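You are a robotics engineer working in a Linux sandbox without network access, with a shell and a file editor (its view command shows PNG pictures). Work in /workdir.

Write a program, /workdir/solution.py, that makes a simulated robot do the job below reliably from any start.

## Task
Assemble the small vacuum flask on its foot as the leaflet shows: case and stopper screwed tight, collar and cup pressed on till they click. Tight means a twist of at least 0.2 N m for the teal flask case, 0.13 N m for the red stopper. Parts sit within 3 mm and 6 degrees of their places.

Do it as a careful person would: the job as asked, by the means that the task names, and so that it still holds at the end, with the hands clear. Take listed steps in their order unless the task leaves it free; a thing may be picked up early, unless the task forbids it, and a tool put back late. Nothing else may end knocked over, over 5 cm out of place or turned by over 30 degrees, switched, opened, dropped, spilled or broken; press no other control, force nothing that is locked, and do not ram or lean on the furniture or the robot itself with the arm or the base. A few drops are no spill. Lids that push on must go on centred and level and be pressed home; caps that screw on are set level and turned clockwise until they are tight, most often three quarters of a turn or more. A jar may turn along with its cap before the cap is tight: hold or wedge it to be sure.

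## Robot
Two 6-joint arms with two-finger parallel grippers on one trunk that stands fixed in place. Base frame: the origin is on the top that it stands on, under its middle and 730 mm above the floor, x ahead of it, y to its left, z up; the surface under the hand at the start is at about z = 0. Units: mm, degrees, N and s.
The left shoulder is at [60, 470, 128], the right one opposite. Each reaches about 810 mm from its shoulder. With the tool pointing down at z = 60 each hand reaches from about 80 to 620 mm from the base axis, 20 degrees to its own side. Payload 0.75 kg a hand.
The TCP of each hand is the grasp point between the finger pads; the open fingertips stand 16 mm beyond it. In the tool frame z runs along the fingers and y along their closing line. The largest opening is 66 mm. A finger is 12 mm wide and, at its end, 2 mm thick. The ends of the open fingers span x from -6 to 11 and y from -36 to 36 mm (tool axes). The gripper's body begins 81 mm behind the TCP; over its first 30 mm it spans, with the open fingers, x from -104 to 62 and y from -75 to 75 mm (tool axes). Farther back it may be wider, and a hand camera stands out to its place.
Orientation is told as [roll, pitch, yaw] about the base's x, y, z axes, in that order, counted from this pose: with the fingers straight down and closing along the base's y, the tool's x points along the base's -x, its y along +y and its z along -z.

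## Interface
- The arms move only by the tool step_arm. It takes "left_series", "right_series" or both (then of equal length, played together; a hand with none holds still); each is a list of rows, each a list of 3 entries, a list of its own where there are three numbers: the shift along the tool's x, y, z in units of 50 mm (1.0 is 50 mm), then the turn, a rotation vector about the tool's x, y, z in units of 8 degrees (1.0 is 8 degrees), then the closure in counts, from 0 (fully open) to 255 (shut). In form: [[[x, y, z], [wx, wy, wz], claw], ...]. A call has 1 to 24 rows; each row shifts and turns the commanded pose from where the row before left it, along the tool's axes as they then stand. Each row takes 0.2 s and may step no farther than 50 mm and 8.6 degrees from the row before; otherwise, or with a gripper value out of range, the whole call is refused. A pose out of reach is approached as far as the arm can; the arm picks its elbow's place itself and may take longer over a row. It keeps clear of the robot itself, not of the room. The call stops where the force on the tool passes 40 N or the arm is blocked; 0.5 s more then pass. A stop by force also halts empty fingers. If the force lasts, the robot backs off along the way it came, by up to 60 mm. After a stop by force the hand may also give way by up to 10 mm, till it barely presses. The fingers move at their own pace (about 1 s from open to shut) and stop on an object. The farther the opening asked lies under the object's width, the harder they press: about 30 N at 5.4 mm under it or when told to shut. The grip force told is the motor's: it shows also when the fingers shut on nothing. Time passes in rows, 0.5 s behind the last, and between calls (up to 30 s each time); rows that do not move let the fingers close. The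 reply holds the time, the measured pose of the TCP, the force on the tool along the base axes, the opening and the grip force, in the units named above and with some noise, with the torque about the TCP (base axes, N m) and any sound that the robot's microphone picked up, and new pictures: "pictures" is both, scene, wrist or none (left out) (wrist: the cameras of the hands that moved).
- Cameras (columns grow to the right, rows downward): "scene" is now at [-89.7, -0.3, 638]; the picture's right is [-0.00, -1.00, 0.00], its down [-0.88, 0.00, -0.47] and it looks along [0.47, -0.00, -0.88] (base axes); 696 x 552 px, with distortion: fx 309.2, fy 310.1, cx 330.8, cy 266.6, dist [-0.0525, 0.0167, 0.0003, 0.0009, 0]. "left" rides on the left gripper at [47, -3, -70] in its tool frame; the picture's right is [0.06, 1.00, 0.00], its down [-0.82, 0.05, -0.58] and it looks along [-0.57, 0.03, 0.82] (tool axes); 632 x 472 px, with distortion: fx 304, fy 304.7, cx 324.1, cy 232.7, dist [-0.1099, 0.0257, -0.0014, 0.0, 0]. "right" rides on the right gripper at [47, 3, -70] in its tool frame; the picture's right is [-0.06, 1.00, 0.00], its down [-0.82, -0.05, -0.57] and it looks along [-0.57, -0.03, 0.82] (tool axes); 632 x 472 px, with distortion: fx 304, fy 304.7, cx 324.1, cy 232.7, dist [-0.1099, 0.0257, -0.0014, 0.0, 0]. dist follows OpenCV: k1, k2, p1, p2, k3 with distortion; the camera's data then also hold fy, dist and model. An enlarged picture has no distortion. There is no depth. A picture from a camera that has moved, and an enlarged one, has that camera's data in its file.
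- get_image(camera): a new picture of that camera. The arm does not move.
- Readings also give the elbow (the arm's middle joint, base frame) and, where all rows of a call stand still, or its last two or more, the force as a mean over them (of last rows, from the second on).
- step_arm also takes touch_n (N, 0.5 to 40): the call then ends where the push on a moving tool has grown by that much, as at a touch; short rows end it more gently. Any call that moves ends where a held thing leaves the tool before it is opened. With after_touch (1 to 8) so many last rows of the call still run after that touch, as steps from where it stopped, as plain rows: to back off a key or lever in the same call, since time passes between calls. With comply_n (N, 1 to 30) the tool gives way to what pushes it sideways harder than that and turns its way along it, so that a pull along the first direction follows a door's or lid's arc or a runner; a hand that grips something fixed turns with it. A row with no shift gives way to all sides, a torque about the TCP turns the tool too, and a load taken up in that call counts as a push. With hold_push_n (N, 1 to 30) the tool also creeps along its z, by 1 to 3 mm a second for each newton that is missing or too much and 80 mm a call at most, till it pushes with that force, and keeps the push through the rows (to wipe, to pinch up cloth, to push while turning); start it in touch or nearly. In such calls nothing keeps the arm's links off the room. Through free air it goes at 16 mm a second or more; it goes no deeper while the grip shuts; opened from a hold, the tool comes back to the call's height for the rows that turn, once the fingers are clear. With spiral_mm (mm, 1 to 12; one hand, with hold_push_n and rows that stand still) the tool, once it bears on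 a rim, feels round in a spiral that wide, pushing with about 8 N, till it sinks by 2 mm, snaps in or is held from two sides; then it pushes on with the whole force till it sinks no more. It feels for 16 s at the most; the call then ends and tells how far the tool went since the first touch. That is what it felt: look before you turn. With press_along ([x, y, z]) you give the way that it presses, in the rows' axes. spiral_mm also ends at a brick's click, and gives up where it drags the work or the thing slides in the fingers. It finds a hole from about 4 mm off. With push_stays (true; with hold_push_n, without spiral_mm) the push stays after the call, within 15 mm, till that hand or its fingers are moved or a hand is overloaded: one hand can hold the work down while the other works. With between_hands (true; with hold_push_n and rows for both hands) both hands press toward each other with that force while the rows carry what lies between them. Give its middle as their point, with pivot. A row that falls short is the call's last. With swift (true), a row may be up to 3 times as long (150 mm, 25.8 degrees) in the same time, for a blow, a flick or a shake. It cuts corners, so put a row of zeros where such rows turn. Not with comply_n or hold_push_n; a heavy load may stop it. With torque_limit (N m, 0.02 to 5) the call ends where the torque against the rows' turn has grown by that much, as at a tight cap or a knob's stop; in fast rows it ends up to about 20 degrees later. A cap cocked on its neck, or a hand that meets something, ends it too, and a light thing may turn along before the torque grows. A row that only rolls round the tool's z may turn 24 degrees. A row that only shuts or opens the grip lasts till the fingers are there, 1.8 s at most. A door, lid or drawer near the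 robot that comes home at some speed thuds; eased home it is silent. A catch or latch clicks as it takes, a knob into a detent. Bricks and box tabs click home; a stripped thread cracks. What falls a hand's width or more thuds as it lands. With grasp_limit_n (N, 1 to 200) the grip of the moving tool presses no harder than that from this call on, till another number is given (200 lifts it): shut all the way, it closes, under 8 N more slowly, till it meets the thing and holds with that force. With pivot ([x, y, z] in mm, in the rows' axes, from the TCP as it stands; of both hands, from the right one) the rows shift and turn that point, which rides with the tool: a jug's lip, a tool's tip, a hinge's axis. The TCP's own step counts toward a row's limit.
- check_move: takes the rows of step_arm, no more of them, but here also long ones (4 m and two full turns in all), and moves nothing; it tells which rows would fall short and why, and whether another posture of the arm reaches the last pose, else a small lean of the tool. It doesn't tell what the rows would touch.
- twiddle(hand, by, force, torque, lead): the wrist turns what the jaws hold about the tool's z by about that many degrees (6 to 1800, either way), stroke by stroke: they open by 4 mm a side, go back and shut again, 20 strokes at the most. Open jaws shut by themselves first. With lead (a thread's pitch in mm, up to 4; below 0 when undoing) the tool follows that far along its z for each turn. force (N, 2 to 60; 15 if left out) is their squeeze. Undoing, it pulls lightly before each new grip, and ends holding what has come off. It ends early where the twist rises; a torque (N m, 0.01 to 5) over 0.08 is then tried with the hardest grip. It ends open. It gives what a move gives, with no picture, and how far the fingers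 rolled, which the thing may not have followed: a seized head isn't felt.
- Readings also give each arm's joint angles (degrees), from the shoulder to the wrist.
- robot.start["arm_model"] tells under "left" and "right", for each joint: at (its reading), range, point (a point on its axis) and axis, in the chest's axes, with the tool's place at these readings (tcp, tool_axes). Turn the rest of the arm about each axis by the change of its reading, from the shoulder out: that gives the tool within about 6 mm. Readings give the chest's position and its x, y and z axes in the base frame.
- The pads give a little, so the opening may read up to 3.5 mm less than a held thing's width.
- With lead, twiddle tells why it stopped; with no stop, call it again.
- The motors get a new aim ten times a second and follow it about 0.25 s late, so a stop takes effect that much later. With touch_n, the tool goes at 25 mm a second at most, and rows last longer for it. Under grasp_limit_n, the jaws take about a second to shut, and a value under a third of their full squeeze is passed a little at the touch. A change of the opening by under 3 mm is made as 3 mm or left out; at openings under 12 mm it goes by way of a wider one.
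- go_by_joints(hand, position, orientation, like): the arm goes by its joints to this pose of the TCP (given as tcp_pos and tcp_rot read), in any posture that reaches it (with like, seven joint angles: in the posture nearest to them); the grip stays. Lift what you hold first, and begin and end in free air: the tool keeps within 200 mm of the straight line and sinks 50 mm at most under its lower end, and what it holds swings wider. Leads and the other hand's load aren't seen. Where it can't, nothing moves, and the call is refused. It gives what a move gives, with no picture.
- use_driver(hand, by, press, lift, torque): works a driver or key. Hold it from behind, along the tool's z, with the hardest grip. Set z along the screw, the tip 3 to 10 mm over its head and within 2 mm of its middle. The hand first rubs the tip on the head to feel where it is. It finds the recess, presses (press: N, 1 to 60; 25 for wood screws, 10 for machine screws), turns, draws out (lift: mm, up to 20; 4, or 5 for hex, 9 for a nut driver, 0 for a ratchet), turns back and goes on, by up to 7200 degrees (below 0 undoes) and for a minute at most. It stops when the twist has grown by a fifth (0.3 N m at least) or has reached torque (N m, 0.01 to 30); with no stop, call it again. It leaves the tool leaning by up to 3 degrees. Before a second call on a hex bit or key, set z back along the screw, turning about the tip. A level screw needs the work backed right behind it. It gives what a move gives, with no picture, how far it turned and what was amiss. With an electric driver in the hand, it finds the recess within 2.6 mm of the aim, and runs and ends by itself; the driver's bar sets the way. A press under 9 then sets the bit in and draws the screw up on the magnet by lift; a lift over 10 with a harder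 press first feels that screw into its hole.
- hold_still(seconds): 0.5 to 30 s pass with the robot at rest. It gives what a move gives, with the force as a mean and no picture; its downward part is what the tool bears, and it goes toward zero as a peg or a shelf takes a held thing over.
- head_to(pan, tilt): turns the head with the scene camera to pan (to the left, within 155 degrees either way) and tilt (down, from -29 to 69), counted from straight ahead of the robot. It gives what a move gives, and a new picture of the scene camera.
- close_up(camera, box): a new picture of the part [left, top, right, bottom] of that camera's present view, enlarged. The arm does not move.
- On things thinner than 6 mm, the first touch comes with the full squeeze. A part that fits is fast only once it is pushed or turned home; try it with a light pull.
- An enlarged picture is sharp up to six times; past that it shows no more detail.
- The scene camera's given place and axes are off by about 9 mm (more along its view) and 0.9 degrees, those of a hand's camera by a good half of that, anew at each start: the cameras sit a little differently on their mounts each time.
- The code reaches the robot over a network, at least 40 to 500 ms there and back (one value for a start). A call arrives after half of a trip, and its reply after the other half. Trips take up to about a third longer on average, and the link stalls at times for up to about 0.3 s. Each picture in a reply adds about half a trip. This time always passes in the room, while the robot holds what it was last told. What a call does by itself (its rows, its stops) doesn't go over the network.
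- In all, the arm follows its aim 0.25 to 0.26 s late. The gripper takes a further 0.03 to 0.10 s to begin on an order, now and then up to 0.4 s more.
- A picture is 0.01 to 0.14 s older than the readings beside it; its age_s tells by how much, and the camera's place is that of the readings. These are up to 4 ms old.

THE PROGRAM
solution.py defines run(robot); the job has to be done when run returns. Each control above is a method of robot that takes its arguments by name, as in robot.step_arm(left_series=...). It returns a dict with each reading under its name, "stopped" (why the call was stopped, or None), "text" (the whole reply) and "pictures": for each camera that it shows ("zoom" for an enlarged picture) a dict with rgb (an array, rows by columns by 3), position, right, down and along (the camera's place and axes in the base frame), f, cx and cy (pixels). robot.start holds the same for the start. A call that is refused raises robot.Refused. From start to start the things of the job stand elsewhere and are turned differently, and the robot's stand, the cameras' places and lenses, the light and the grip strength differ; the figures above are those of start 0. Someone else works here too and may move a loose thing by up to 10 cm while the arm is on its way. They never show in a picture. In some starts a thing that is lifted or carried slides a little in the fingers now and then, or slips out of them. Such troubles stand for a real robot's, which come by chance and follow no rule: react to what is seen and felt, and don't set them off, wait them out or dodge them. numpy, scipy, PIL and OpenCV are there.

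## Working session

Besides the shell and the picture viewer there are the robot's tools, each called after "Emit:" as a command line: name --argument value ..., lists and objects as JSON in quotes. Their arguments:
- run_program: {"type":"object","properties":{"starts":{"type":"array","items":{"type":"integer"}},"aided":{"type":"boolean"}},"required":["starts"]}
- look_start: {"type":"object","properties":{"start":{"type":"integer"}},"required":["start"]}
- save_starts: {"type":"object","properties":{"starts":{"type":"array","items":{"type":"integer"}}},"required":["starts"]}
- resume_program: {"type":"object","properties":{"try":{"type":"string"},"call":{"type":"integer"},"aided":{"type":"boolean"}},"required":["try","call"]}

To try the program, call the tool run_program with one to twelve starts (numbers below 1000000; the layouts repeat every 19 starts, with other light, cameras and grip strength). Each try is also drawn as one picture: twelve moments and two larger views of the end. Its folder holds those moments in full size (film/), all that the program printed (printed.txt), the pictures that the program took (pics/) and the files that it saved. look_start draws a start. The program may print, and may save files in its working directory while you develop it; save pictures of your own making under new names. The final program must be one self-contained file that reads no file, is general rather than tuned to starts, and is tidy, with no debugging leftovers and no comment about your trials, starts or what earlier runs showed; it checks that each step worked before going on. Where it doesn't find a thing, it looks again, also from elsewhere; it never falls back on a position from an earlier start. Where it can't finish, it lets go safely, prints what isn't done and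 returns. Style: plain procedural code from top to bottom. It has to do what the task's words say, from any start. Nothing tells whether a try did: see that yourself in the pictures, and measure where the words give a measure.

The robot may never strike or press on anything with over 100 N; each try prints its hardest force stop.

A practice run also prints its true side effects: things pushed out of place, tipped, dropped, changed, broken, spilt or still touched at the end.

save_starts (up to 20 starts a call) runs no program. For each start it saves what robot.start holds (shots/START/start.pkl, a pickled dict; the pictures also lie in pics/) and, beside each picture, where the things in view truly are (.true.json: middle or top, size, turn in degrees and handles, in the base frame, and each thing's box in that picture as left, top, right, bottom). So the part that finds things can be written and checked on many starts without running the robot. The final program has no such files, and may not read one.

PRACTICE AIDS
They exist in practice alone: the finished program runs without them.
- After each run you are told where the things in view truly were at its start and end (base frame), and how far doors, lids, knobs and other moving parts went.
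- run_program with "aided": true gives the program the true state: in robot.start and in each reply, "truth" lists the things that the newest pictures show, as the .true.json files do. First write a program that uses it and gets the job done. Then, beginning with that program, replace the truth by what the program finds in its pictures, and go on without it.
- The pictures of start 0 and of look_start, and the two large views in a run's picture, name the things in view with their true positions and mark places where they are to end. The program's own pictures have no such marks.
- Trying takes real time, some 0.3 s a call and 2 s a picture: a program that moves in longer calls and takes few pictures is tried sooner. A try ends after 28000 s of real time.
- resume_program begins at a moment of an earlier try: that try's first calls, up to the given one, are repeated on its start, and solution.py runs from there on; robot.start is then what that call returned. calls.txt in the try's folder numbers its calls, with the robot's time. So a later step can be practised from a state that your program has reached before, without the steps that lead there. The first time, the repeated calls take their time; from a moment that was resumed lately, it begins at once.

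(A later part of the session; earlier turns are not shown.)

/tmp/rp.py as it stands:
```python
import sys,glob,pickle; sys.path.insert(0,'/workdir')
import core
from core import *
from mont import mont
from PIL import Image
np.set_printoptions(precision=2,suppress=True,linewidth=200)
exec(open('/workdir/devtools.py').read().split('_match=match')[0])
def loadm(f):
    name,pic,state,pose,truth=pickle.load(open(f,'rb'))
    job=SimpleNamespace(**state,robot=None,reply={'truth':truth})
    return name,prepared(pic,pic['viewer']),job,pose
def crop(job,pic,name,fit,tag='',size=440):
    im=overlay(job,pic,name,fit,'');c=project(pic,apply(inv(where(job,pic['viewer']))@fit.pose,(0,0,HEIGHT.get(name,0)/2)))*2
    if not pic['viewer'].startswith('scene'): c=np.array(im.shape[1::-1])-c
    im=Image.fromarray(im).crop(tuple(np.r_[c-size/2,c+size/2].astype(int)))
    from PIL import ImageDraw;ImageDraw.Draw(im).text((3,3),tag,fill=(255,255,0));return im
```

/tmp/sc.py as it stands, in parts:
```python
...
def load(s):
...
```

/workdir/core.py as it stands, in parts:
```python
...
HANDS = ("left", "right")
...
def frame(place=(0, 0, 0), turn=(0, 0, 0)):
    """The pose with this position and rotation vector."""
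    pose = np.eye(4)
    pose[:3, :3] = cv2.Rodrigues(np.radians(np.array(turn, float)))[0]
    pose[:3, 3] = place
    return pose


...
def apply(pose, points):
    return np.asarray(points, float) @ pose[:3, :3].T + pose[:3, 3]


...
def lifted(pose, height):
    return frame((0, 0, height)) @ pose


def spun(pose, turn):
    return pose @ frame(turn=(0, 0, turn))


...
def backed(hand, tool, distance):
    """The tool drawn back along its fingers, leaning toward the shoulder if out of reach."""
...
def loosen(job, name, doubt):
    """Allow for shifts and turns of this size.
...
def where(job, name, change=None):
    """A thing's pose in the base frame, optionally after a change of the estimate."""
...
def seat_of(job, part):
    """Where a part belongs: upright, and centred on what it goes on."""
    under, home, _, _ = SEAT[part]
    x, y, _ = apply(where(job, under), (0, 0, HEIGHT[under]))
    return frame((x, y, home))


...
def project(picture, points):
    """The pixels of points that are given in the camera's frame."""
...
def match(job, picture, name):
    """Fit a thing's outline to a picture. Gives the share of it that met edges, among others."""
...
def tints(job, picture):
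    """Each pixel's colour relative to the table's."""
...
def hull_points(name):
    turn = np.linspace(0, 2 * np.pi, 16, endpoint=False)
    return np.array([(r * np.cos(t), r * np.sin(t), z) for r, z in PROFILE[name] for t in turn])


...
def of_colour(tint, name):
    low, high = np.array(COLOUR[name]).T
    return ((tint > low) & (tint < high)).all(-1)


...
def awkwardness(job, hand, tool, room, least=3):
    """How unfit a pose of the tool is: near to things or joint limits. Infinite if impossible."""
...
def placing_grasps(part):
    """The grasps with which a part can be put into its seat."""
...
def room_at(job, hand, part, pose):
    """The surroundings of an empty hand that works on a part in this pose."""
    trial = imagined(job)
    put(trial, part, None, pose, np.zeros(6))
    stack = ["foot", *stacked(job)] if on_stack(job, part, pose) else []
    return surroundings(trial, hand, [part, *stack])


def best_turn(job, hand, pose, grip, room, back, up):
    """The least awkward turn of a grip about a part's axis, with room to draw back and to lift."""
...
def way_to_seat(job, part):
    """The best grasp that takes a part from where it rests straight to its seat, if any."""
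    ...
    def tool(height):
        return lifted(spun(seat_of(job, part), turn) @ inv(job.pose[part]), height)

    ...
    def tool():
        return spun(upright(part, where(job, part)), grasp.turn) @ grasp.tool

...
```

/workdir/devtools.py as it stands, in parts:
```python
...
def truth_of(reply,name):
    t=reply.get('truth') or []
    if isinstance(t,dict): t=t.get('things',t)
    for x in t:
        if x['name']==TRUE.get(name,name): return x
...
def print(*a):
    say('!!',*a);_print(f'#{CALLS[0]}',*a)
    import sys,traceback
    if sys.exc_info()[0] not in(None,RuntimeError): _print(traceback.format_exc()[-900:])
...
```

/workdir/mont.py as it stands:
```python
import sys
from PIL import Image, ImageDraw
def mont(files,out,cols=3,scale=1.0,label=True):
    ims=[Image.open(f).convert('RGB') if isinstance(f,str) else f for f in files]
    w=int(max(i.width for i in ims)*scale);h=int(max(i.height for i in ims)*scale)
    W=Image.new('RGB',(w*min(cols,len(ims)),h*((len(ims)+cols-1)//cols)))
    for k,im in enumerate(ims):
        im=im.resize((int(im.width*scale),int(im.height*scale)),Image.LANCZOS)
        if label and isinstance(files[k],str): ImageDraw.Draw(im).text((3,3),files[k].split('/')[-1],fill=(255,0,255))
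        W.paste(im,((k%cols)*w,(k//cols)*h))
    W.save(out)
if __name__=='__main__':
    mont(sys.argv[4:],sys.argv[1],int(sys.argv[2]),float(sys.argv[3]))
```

View /tmp/m.jpg

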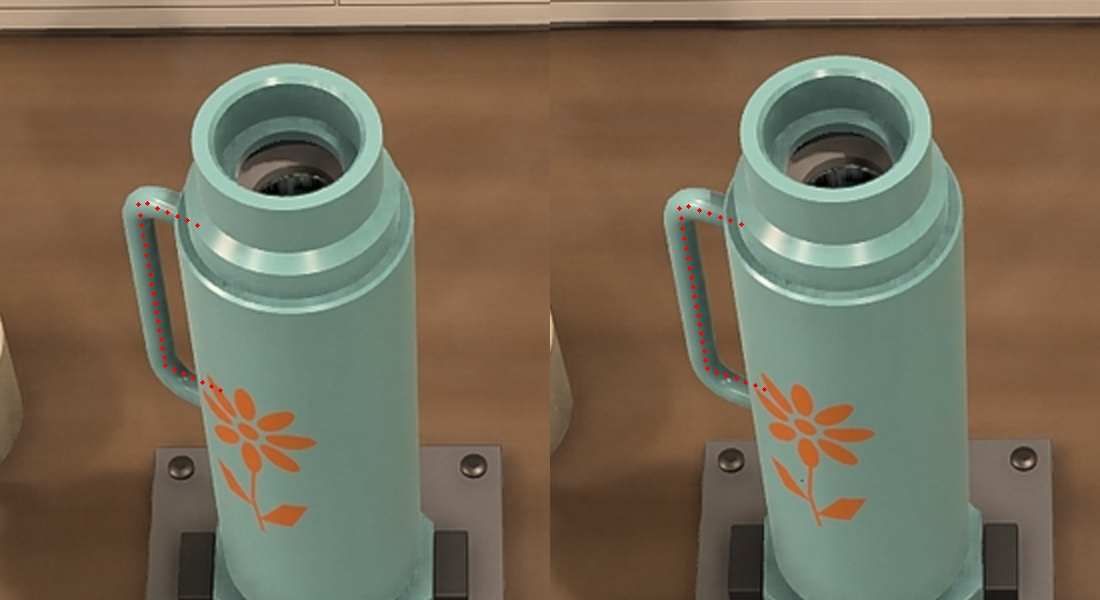

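```bash
cd /workdir; cat /tmp/sc.py; cat > /tmp/h2.py <<'E'
exec(open('/tmp/rp.py').read())
ims=[]
H=np.array([(29,48),(41,48),(46,50),(48,55),(48,120),(46,125),(41,127.5),(29,127.5)])
pts=np.vstack([np.linspace(a,b,max(2,int(norm(a-b)/3)),endpoint=False) for a,b in zip(H,H[1:])])
for d in sorted(glob.glob('runs/050_*')):
    f=sorted(glob.glob(d+'/m*_case.pkl'))[1]
    name,pic,job,pose=loadm(f)
    im=cv2.resize(pic['rgb'],None,fx=2,fy=2,interpolation=cv2.INTER_CUBIC)
    for t in(0,):
      for s in(-1,1):
        a=np.radians(59);P=np.c_[pts[:,0]*np.cos(a),s*pts[:,0]*np.sin(a),pts[:,1]]
        for u in project(pic,apply(inv(where(job,pic['viewer']))@pose,P)): cv2.circle(im,(int(u[0]*2+1),int(u[1]*2+1)),2,(255,0,0),-1)
    c=project(pic,apply(inv(where(job,pic['viewer']))@pose,(0,0,90)))*2
    ims.append(np.array(Image.fromarray(im).crop(tuple(np.r_[c-280,c+280].astype(int)))));print(f,pose[:3,0])
cv2.imwrite('/tmp/m.jpg',np.vstack([np.hstack(ims[:3]),np.hstack(ims[3:])])[...,::-1])
E
python3 /tmp/h2.py
```

```text
import sys,glob,pickle; sys.path.insert(0,'/workdir')
from core import *
from mont import mont
from PIL import Image
np.set_printoptions(precision=2,suppress=True,linewidth=170)
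TRUE={'cushion':'black liner cushion','liner':'silvered glass liner','ring':'orange shoulder ring','seal':'white mouth seal','case':'teal flask case','collar':'cream pouring collar','stopper':'red stopper','cup':'cream cup','foot':'flask foot'}
def true_pose(n,t):
    c=np.array(t['centre'],float)
    if t['tilt']==0: return frame((c[0],c[1],0))
    R=frame(turn=(0,0,t['yaw']))@frame(turn=(90,0,0));c[2]=RADIUS[n]
    if n=='case': c+=10*R[:3,0]
    return frame(c)@R@frame((0,0,-HEIGHT[n]/2))
def mosaic(pics,f=800):
    c=[(np.array([[0,0],p['rgb'].shape[1::-1]])-[p['cx'],p['cy']])/p['f'] for p in pics]
    lo=np.min(c,(0,1));hi=np.max(c,(0,1));size=((hi-lo)*f).astype(int);rgb=np.zeros((size[1],size[0],3),np.uint8)
    for p in pics:
        k=f/p['f'];M=np.array([[k,0,-lo[0]*f-k*p['cx']],[0,k,-lo[1]*f-k*p['cy']]])
        cv2.warpAffine(p['rgb'],M,size,rgb,borderMode=cv2.BORDER_TRANSPARENT)
    return dict(rgb=rgb,f=f,cx=-lo[0]*f,cy=-lo[1]*f)
def load(s):
    d=glob.glob(f'/workdir/runs/01[01]_start{s}')[0];pics,tr=pickle.load(open(d+'/scene.pkl','rb'))
    T={n:true_pose(n,t) for n in TRUE for t in tr if t['name']==TRUE[n]}
    st=pickle.load(open(f'/workdir/shots/{s-19}/start.pkl','rb'))
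    import json
    for t in json.load(open(f'/workdir/shots/{s-19}/pics/000_scene.true.json'))['things']:
        if t['name']=='flask foot': T['foot']=frame((t['centre'][0],t['centre'][1],0))
    job=new_job(SimpleNamespace(start=st))
    for h in HANDS: job.joints[h]=joints_for(h,frame((250,SHOULDER[h][1],280))@DOWN)
    put(job,'scene camera',None,camera_pose(pics[0]),[7,7,10,1,1,1])
    return job,pics,T
if __name__=='__main__':
    C={};out=[]
    for s in range(19,38):
        job,pics,T=load(s);pic=prepared(mosaic(pics[1:]),'scene camera')
        if 'foot' not in T: print('nofoot',s);continue
        for n in T: put(job,n,None,T[n],[.3,.3,.3,.2,.2,.2])
        put(job,'stand',None,frame((70,130,0))@T['foot'],[10,10,.1,.1,.1,.1])
        r={}
        for n in('foot','ring','cup','stopper','seal','cushion','collar','case','liner','stand'):
            f=match(job,pic,n);r[n]=round(float(f.share),2)
            if f.share>.5 and f.surprise<6: absorb(job,f)
        print(s,list(r.values()),(where(job,'stand')-T['foot'])[:2,3],round(pic['grain'],2))
        L=np.log(cv2.GaussianBlur(pic['rgb'],(0,0),1).astype(np.float32)+6);F=np.dstack([L[...,0]-L[...,1],L[...,2]-L[...,1],L[...,1]])
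        tab=np.median(F[pic['rgb'].sum(2)>0],0);C.setdefault('table',[]).append([tab]*3)
        for n in job.pose:
            if n not in PROFILE: continue
            sec=np.array(PROFILE[n],float);r0={'foot':10,'stand':27.5,'cushion':15,'ring':20,'seal':15,'collar':19,'stopper':10,'cup':18,'case':20,'liner':12}[n]
            a=np.random.rand(300)*6.3;z=np.random.rand(300)*120+20 if HEIGHT[n]>100 else HEIGHT[n]-1-np.random.rand(300)*{'cup':50,'stand':30}.get(n,2)
            px=project(pic,apply(inv(where(job,'scene camera'))@where(job,n),np.c_[r0*np.cos(a),r0*np.sin(a),z+0*a])).round().astype(int)
            px=np.clip(px,0,np.array(F.shape[1::-1])-1)
            C.setdefault(n,[]).append(np.percentile(F[px[:,1],px[:,0]]-tab,[10,50,90],axis=0))
        out.append(Image.fromarray(pic['rgb']))
    for n,v in C.items(): v=np.array(v);print(n,'p10',v[:,0].min(0),'med',v[:,1].min(0),v[:,1].mean(0),v[:,1].max(0),'p90',v[:,2].max(0))
    mont([out[i] for i in(2,5,8,9,12,14)],'/tmp/a.png',3,.5)
runs/050_start47/m066_case.pkl [-0. -0. -1.]
runs/050_start48/m068_case.pkl [-0. -0. -1.]
runs/050_start50/m066_case.pkl [ 0. -0. -1.]
runs/050_start51/m066_case.pkl [-0. -0. -1.]
runs/050_start52/m067_case.pkl [-0.  0. -1.]
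runs/050_start63/m066_case.pkl [ 0.  0. -1.]
```

View /tmp/m.jpg

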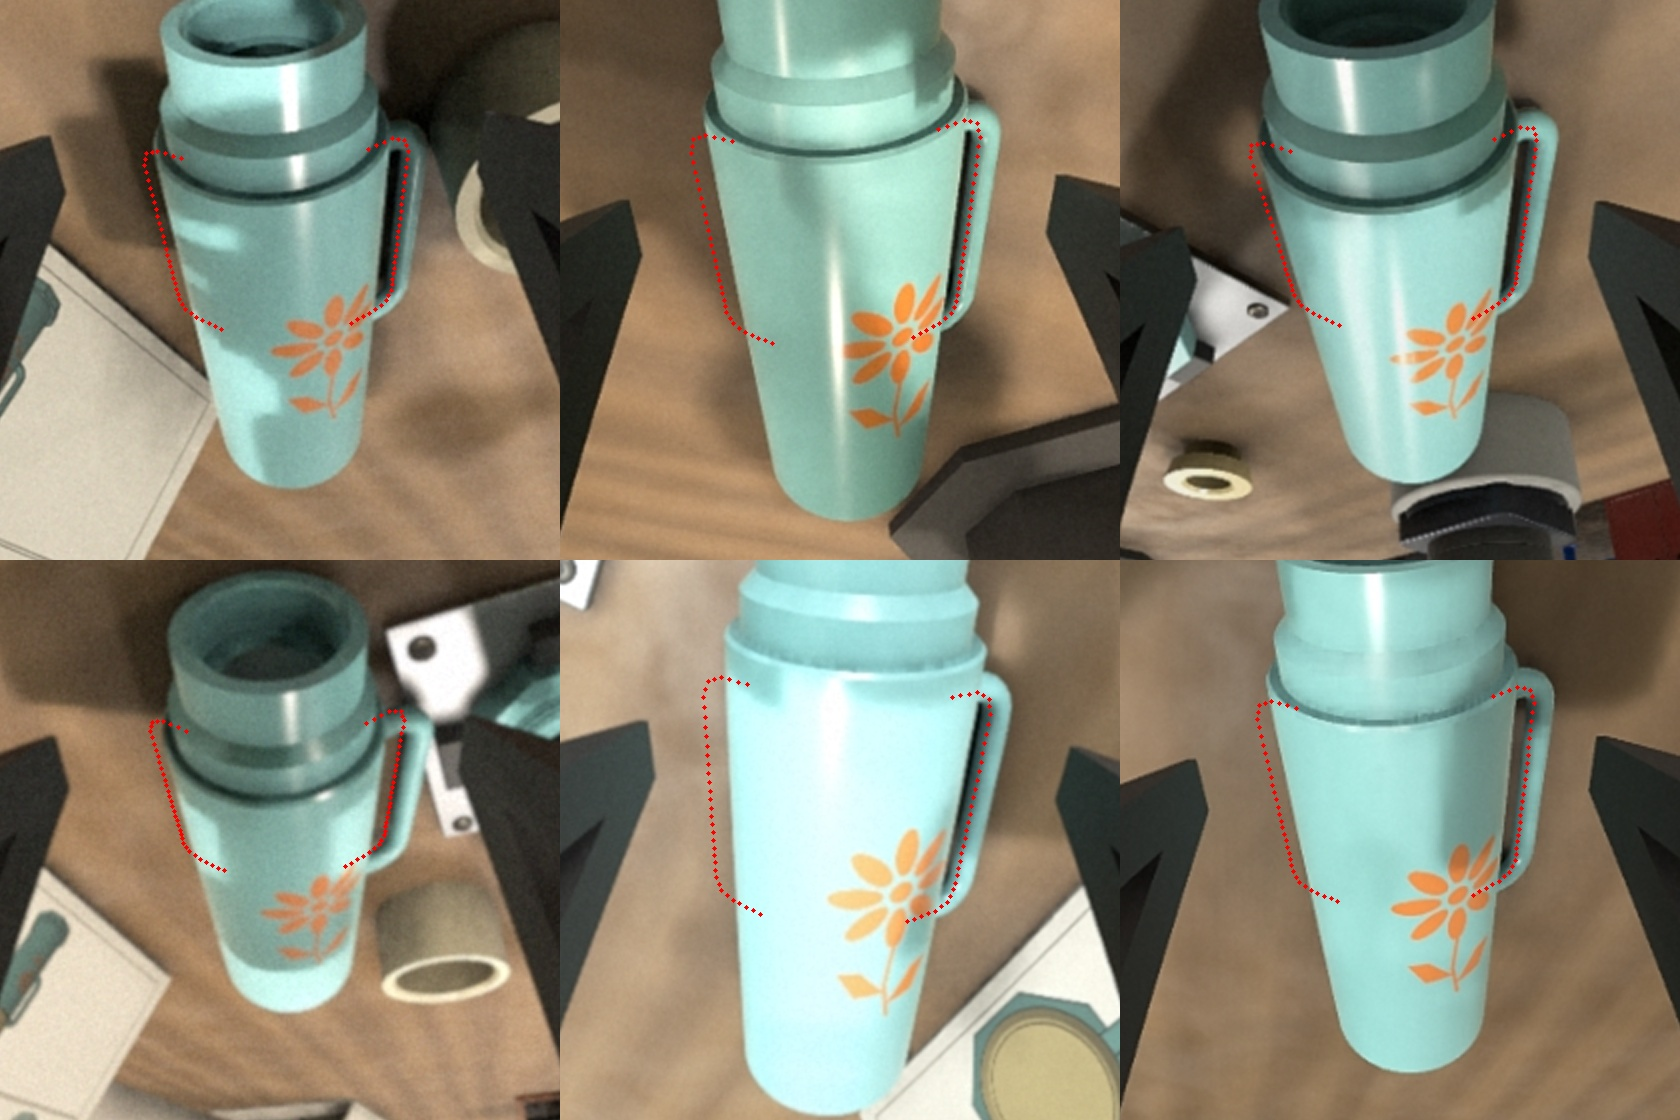

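```bash
cd /workdir; cat > /tmp/h3.py <<'E'
exec(open('/tmp/rp.py').read())
from scipy.ndimage import map_coordinates
def line(r,z0,z1,c):
    H=[(30,z0)]+[(r-c+c*np.sin(t),z0+c-c*np.cos(t)) for t in np.radians([0,45,90])]+[(r-c+c*np.cos(t),z1-c+c*np.sin(t)) for t in np.radians([0,45,90])]+[(30,z1)]
    H=np.array(H);n=[4,2,2,20,2,2,4]
    return np.vstack([np.linspace(a,b,k,endpoint=False) for a,b,k in zip(H,H[1:],n)])
data=[]
def add(f,lying):
    name,pic,job,pose=loadm(f)
    if 'h_' in f:
        loosen(job,'case',[2,2,2,1,1,0]);pose=match(job,pic,'case').pose
    if not lying:
        t=truth_of(job.reply,'case')
        if not t or t['tilt']>1 or t['centre'][2]>120 or job.parent['case']!='foot': return
        pose=frame(pose[:3,3])@frame(turn=(0,0,t['yaw']+180))
    teal=of_colour(tints(job,pic),'case').astype(np.uint8)
    view=inv(where(job,pic['viewer']))@pose
    body=np.zeros_like(teal);rings=project(pic,apply(view,hull_points('case').reshape(-1,16,3)*[1.04,1.04,1]))
    for a,b in zip(rings,rings[1:]): cv2.fillConvexPoly(body,cv2.convexHull(np.r_[a,b].astype(np.int32)),1)
    data.append((f,pic,view,teal,body,lying))
for f in('runs/051_start63/h_a.pkl','runs/051_start63/h_b0.pkl'): add(f,False)
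for d in sorted(glob.glob('runs/050_*')): add(sorted(glob.glob(d+'/m*_case.pkl'))[1],True)
for d in sorted(glob.glob('runs/036_*')):
    for f in sorted(glob.glob(d+'/m*_case.pkl'))[8:40:5]: add(f,False)
print(len(data))
def one(d,p,extra=0):
    f,pic,view,teal,body,lying=d
    r,z0,z1,c,w,th=p
    L=line(r,z0,z1,c);a=np.radians((th if lying else 0)+extra)
    P=apply(view,np.c_[L[:,0]*np.cos(a),L[:,0]*np.sin(a),L[:,1]]);px=project(pic,P)
    m=np.zeros_like(teal);big=np.zeros_like(teal)
    for u,v,z in zip(px,px[1:],P[:,2]):
        for k in(0,.33,.66):
            q=tuple(((u+(v-u)*k)*16).astype(int).tolist());cv2.circle(m,q,int(16*w*pic['f']/z),1,-1,shift=4);cv2.circle(big,q,int(16*(w+4)*pic['f']/z),1,-1,shift=4)
    ok=(big==1)&(body==0)
    return (teal[ok]&m[ok]).sum(),(teal[ok]|m[ok]).sum()
def cost(p): return -np.mean([a/(b+50) for a,b in(one(d,p) for d in data)])
p0=np.array([48,48,127.5,7,4,59.])
for th in(59,-59): print(th,[round(a/(b+1),2) for a,b in(one(d,np.r_[p0[:5],th]) for d in data if d[5])])
p0[5]=59 if cost(p0)<cost(p0*[1,1,1,1,1,-1]) else -59
r=minimize(cost,p0,method='Nelder-Mead',options=dict(initial_simplex=p0+np.eye(7,6,-1)*[1.5,3,2,2,.7,3],xatol=.1,fatol=.001));print(r.x,r.fun)
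for d in data:
    e=np.arange(-10,10.1,.5);s=[one(d,r.x,x) for x in e];i=np.argmax([a/(b+50) for a,b in s]);print(d[0],d[5],e[i],s[i])
E
python3 /tmp/h3.py
```

```text
Traceback (most recent call last):
  File "/tmp/h3.py", line 21, in <module>
    for f in('runs/051_start63/h_a.pkl','runs/051_start63/h_b0.pkl'): add(f,False)
                                                                      ~~~^^^^^^^^^
  File "/tmp/h3.py", line 19, in add
    for a,b in zip(rings,rings[1:]): cv2.fillConvexPoly(body,cv2.convexHull(np.r_[a,b].astype(np.int32)),1)
                                     ~~~~~~~~~~~~~~~~~~^^^^^^^^^^^^^^^^^^^^^^^^^^^^^^^^^^^^^^^^^^^^^^^^^^^^
cv2.error: OpenCV(4.12.0) :-1: error: (-5:Bad argument) in function 'fillConvexPoly'
> Overload resolution failed:
>  - Layout of the output array img is incompatible with cv::Mat
>  - Expected Ptr<cv::UMat> for argument 'img'
```

```bash
cd /workdir; sed -i "s/teal=of_colour(tints(job,pic),'case').astype(np.uint8)/teal=np.ascontiguousarray(of_colour(tints(job,pic),'case').astype(np.uint8))/" /tmp/h3.py; python3 /tmp/h3.py
```

```text
31
59 [np.float64(0.0), np.float64(0.0), np.float64(0.0), np.float64(0.0), np.float64(0.0), np.float64(0.0)]
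-59 [np.float64(0.64), np.float64(0.77), np.float64(0.7), np.float64(0.35), np.float64(0.73), np.float64(0.66)]
[ 48.71  52.05 129.6    8.08   3.81 -61.19] -0.5841485100998196
runs/051_start63/h_a.pkl False 0.0 (np.uint64(1667), np.uint64(1741))
runs/051_start63/h_b0.pkl False 0.0 (np.uint64(1806), np.uint64(1868))
runs/050_start47/m066_case.pkl True 0.0 (np.uint64(1072), np.uint64(1226))
runs/050_start48/m068_case.pkl True 0.5 (np.uint64(1422), np.uint64(1542))
runs/050_start50/m066_case.pkl True 0.0 (np.uint64(1287), np.uint64(1347))
runs/050_start51/m066_case.pkl True -6.5 (np.uint64(1095), np.uint64(1202))
runs/050_start52/m067_case.pkl True 0.0 (np.uint64(1517), np.uint64(1670))
runs/050_start63/m066_case.pkl True 0.0 (np.uint64(1372), np.uint64(1425))
runs/036_start11/m103_case.pkl False 2.0 (np.uint64(1455), np.uint64(1543))
runs/036_start11/m111_case.pkl False 2.5 (np.uint64(773), np.uint64(1039))
runs/036_start11/m140_case.pkl False -10.0 (np.uint64(0), np.uint64(0))
runs/036_start12/m086_case.pkl False 0.5 (np.uint64(861), np.uint64(909))
runs/036_start12/m094_case.pkl False -1.0 (np.uint64(1564), np.uint64(1656))
runs/036_start12/m123_case.pkl False -10.0 (np.uint64(0), np.uint64(0))
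runs/036_start13/m101_case.pkl False 0.0 (np.uint64(2031), np.uint64(2160))
runs/036_start13/m119_case.pkl False -10.0 (np.uint64(0), np.uint64(0))
runs/036_start14/m087_case.pkl False 0.0 (np.uint64(1529), np.uint64(1603))
runs/036_start14/m095_case.pkl False 1.5 (np.uint64(1794), np.uint64(2020))
runs/036_start14/m124_case.pkl False -4.0 (np.uint64(447), np.uint64(533))
runs/036_start15/m088_case.pkl False 0.5 (np.uint64(1207), np.uint64(1314))
runs/036_start15/m096_case.pkl False 0.0 (np.uint64(853), np.uint64(919))
runs/036_start15/m125_case.pkl False -10.0 (np.uint64(0), np.uint64(0))
runs/036_start16/m096_case.pkl False -10.0 (np.uint64(0), np.uint64(544))
runs/036_start16/m104_case.pkl False -0.5 (np.uint64(2043), np.uint64(2200))
runs/036_start16/m133_case.pkl False -10.0 (np.uint64(0), np.uint64(309))
runs/036_start17/m086_case.pkl False -0.5 (np.uint64(1216), np.uint64(1474))
runs/036_start17/m094_case.pkl False -10.0 (np.uint64(0), np.uint64(22))
runs/036_start17/m123_case.pkl False -10.0 (np.uint64(0), np.uint64(0))
runs/036_start18/m091_case.pkl False -0.5 (np.uint64(1297), np.uint64(1405))
runs/036_start18/m100_case.pkl False -0.5 (np.uint64(1824), np.uint64(1962))
runs/036_start18/m152_case.pkl False -10.0 (np.uint64(0), np.uint64(0))
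```

```bash
cd /workdir; cat > /tmp/h4.py <<'E'
exec(open('/tmp/rp.py').read())
import re,time
S={}
for d in sorted(glob.glob('runs/03[3-7]_*')+glob.glob('runs/04[26]_*')+glob.glob('runs/050_*')):
    for f in sorted(glob.glob(d+'/state*.pkl')):
        st=pickle.load(open(f,'rb'))
        if len(st['done'])==4 and 'case' in st['pose']:
            S[int(d.split('start')[1])%19]=f;break
pickle.dump(S,open('/tmp/case_states.pkl','wb'))
for k in sorted(S):
    job=SimpleNamespace(**pickle.load(open(S[k],'rb')),robot=None,reply={})
    g=way_to_seat(job,'case');pose,seat=where(job,'case'),seat_of(job,'case');res=[]
    for hand in HANDS:
        r1,r2=room_at(job,hand,'case',pose),room_at(job,hand,'case',seat)
        for grasp in placing_grasps('case'):
            r1.opening=r2.opening=grasp.opening
            for turn in range(-40,41,10):
                def c(tool,room,back,up):
                    cost=4*abs(tool[2,1]) if tool[2,3]>100 or tool[2,2]<-.3 else np.inf
                    for t in(tool,backed(hand,tool,back),lifted(tool,up)):
                        if cost<np.inf: cost+=awkwardness(job,hand,t,room)/2
                    return cost
                a=c(spun(pose,turn)@grasp.tool,r1,90,35)
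                if a<np.inf:
                    b=c(spun(seat,turn+61+87)@grasp.tool,r2,45,175)
                    if b<np.inf: res.append((round(grasp.cost+a+b,1),hand,grasp.tilt,grasp.width,turn,round(grasp.cost,1),round(a,1),round(b,1)))
    b=best_turn(job,g.hand,seat,g.tool,room_at(job,g.hand,'case',seat),45,175)
    print(k,seat[:2,3].round(),'now',g.hand,g.tilt,g.turn,round(g.cost+b[0],1),b[1],'| direct',[tuple(float(x) if not isinstance(x,str) else x for x in r) for r in sorted(res)[:2]])
E
python3 /tmp/h4.py
```

```text
0 [248.  26.] now right -70 180 1.0 300 | direct [(4.1, 'right', 70.0, 59.0, 0.0, 2.3, 0.6, 1.2), (4.1, 'right', 80.0, 59.0, 0.0, 2.5, 0.6, 1.0)]
1 [244. -20.] now right -90 180 1.8 300 | direct [(3.6, 'right', 70.0, 59.0, 0.0, 2.3, 0.5, 0.8), (3.7, 'right', 80.0, 59.0, 0.0, 2.5, 0.3, 0.9)]
2 [199.  27.] now right -70 180 1.3 310 | direct [(3.4, 'right', 60.0, 59.0, 0.0, 2.2, 0.4, 0.8), (3.4, 'right', 70.0, 59.0, 0.0, 2.3, 0.4, 0.7)]
3 [300.  32.] now right -70 180 1.2 290 | direct [(4.8, 'right', 80.0, 59.0, -10.0, 2.5, 1.3, 1.0), (5.1, 'right', 90.0, 59.0, -10.0, 2.7, 1.3, 1.1)]
4 [249.  80.] now right -90 160 3.6 300 | direct [(8.7, 'right', 90.0, 59.0, -30.0, 4.2, 3.9, 0.7), (8.9, 'right', 80.0, 59.0, -30.0, 4.0, 4.3, 0.6)]
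5 [298. -69.] now right -70 180 1.9 290 | direct [(3.7, 'right', 60.0, 59.0, 0.0, 2.2, 0.5, 1.1), (3.7, 'right', 70.0, 59.0, 0.0, 2.3, 0.3, 1.1)]
6 [294.  30.] now right -80 180 1.3 300 | direct [(4.9, 'right', 90.0, 59.0, -10.0, 2.7, 1.3, 0.9), (5.1, 'right', 80.0, 59.0, -10.0, 2.5, 1.7, 0.8)]
7 [300.  28.] now right -90 180 2.0 300 | direct [(6.3, 'right', 90.0, 59.0, -10.0, 2.7, 2.6, 1.0), (7.1, 'right', 90.0, 45.0, -10.0, 3.4, 2.7, 1.0)]
8 [294. -73.] now left -70 180 1.1 70 | direct []
9 [ 249. -118.] now right -80 180 1.9 290 | direct [(5.5, 'right', 70.0, 59.0, -10.0, 2.3, 2.4, 0.8), (5.6, 'right', 60.0, 59.0, -20.0, 2.2, 2.8, 0.6)]
10 [245. -72.] now right -80 180 1.7 300 | direct [(3.3, 'right', 60.0, 59.0, 0.0, 2.2, 0.3, 0.8), (3.5, 'right', 70.0, 59.0, 0.0, 2.3, 0.3, 0.8)]
11 [303.  31.] now right -80 180 1.3 290 | direct [(4.9, 'right', 90.0, 59.0, -10.0, 2.7, 1.2, 1.0), (5.1, 'right', 80.0, 59.0, -10.0, 2.5, 1.6, 1.0)]
12 [200.  31.] now right -70 180 1.0 310 | direct [(3.5, 'right', 60.0, 59.0, 0.0, 2.2, 0.5, 0.8), (3.6, 'right', 70.0, 59.0, 0.0, 2.3, 0.5, 0.7)]
13 [297. -22.] now right -70 180 1.8 290 | direct [(4.6, 'right', 60.0, 59.0, -10.0, 2.2, 1.7, 0.8), (4.8, 'right', 70.0, 59.0, -10.0, 2.3, 1.8, 0.7)]
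14 [251.  79.] now left -90 180 2.1 70 | direct [(7.0, 'right', 90.0, 59.0, -10.0, 2.7, 3.4, 1.0), (8.1, 'right', 90.0, 59.0, -10.0, 4.2, 3.1, 0.8)]
15 [297.  32.] now right -70 180 1.1 290 | direct [(4.9, 'right', 80.0, 59.0, -10.0, 2.5, 1.4, 0.9), (5.1, 'right', 90.0, 59.0, -10.0, 2.7, 1.4, 1.0)]
16 [249.  77.] now left -70 170 2.1 60 | direct [(5.3, 'right', 90.0, 59.0, -10.0, 2.7, 1.7, 0.9), (6.5, 'right', 90.0, 59.0, -20.0, 2.7, 3.0, 0.8)]
17 [252. -21.] now right -70 180 0.9 300 | direct [(3.9, 'right', 60.0, 59.0, 0.0, 2.2, 0.8, 0.9), (3.9, 'right', 70.0, 59.0, 0.0, 2.3, 0.7, 0.9)]
18 [303.  27.] now right -90 180 1.5 290 | direct [(7.2, 'right', 90.0, 59.0, -10.0, 4.2, 2.2, 0.9)]
```

```bash
cd /workdir; sed -i 's/for turn in range(-40,41,10):/for turn in range(140,221,5):/' /tmp/h4.py; python3 /tmp/h4.py
```

```text
0 [248.  26.] now right -70 180 1.0 300 | direct [(1.4, 'right', -80.0, 59.0, 180.0, 0.2, 0.4, 0.8), (1.5, 'right', -90.0, 59.0, 180.0, 0.3, 0.3, 0.9)]
1 [244. -20.] now right -90 180 1.8 300 | direct [(2.1, 'right', -90.0, 59.0, 180.0, 0.3, 1.0, 0.8), (2.1, 'right', -80.0, 59.0, 180.0, 0.2, 1.2, 0.7)]
2 [199.  27.] now right -70 180 1.3 310 | direct [(1.4, 'right', -70.0, 59.0, 180.0, 0.0, 0.8, 0.6), (1.5, 'right', -80.0, 59.0, 180.0, 0.2, 0.7, 0.6)]
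3 [300.  32.] now right -70 180 1.2 290 | direct [(2.6, 'right', -80.0, 59.0, 170.0, 0.2, 1.6, 0.8), (2.7, 'right', -90.0, 59.0, 170.0, 0.3, 1.5, 0.9)]
4 [249.  80.] now right -90 160 3.6 300 | direct [(3.6, 'right', -90.0, 59.0, 160.0, 0.3, 2.7, 0.6), (3.9, 'right', -90.0, 59.0, 155.0, 0.3, 3.0, 0.5)]
5 [298. -69.] now right -70 180 1.9 290 | direct [(2.3, 'right', -70.0, 59.0, 175.0, 0.0, 1.6, 0.8), (2.3, 'right', -70.0, 59.0, 180.0, 0.0, 1.4, 0.9)]
6 [294.  30.] now right -80 180 1.3 300 | direct [(2.2, 'right', -90.0, 59.0, 175.0, 0.3, 1.0, 0.9), (2.2, 'right', -80.0, 59.0, 175.0, 0.2, 1.1, 1.0)]
7 [300.  28.] now right -90 180 2.0 300 | direct [(3.4, 'right', -90.0, 59.0, 175.0, 0.3, 2.0, 1.1), (3.5, 'right', -80.0, 59.0, 175.0, 0.2, 2.1, 1.3)]
8 [294. -73.] now left -70 180 1.1 70 | direct []
9 [ 249. -118.] now right -80 180 1.9 290 | direct [(2.2, 'right', -70.0, 59.0, 180.0, 0.0, 1.5, 0.8), (2.3, 'right', -70.0, 59.0, 170.0, 0.0, 1.7, 0.6)]
10 [245. -72.] now right -80 180 1.7 300 | direct [(1.9, 'right', -70.0, 59.0, 180.0, 0.0, 1.2, 0.7), (2.0, 'right', -70.0, 59.0, 175.0, 0.0, 1.4, 0.6)]
11 [303.  31.] now right -80 180 1.3 290 | direct [(2.5, 'right', -90.0, 59.0, 175.0, 0.3, 1.0, 1.1), (2.6, 'right', -80.0, 59.0, 170.0, 0.2, 1.6, 0.8)]
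12 [200.  31.] now right -70 180 1.0 310 | direct [(1.2, 'right', -70.0, 59.0, 180.0, 0.0, 0.6, 0.6), (1.3, 'right', -80.0, 59.0, 180.0, 0.2, 0.5, 0.6)]
13 [297. -22.] now right -70 180 1.8 290 | direct [(2.2, 'right', -70.0, 59.0, 170.0, 0.0, 1.5, 0.6), (2.3, 'right', -70.0, 59.0, 175.0, 0.0, 1.6, 0.8)]
14 [251.  79.] now left -90 180 2.1 70 | direct [(3.1, 'right', -100.0, 59.0, 170.0, 0.5, 1.7, 1.0), (3.2, 'right', -100.0, 59.0, 175.0, 0.5, 1.5, 1.2)]
15 [297.  32.] now right -70 180 1.1 290 | direct [(2.2, 'right', -90.0, 59.0, 175.0, 0.3, 0.9, 1.0), (2.4, 'right', -80.0, 59.0, 170.0, 0.2, 1.5, 0.8)]
16 [249.  77.] now left -70 170 2.1 60 | direct [(3.8, 'right', -100.0, 59.0, 170.0, 0.5, 2.4, 0.9), (3.9, 'right', -100.0, 59.0, 175.0, 0.5, 2.3, 1.1)]
17 [252. -21.] now right -70 180 0.9 300 | direct [(1.2, 'right', -70.0, 59.0, 180.0, 0.0, 0.5, 0.8), (1.3, 'right', -80.0, 59.0, 180.0, 0.2, 0.3, 0.8)]
18 [303.  27.] now right -90 180 1.5 290 | direct [(2.5, 'right', -90.0, 59.0, 175.0, 0.3, 1.1, 1.0), (2.7, 'right', -90.0, 59.0, 170.0, 0.3, 1.6, 0.8)]
```

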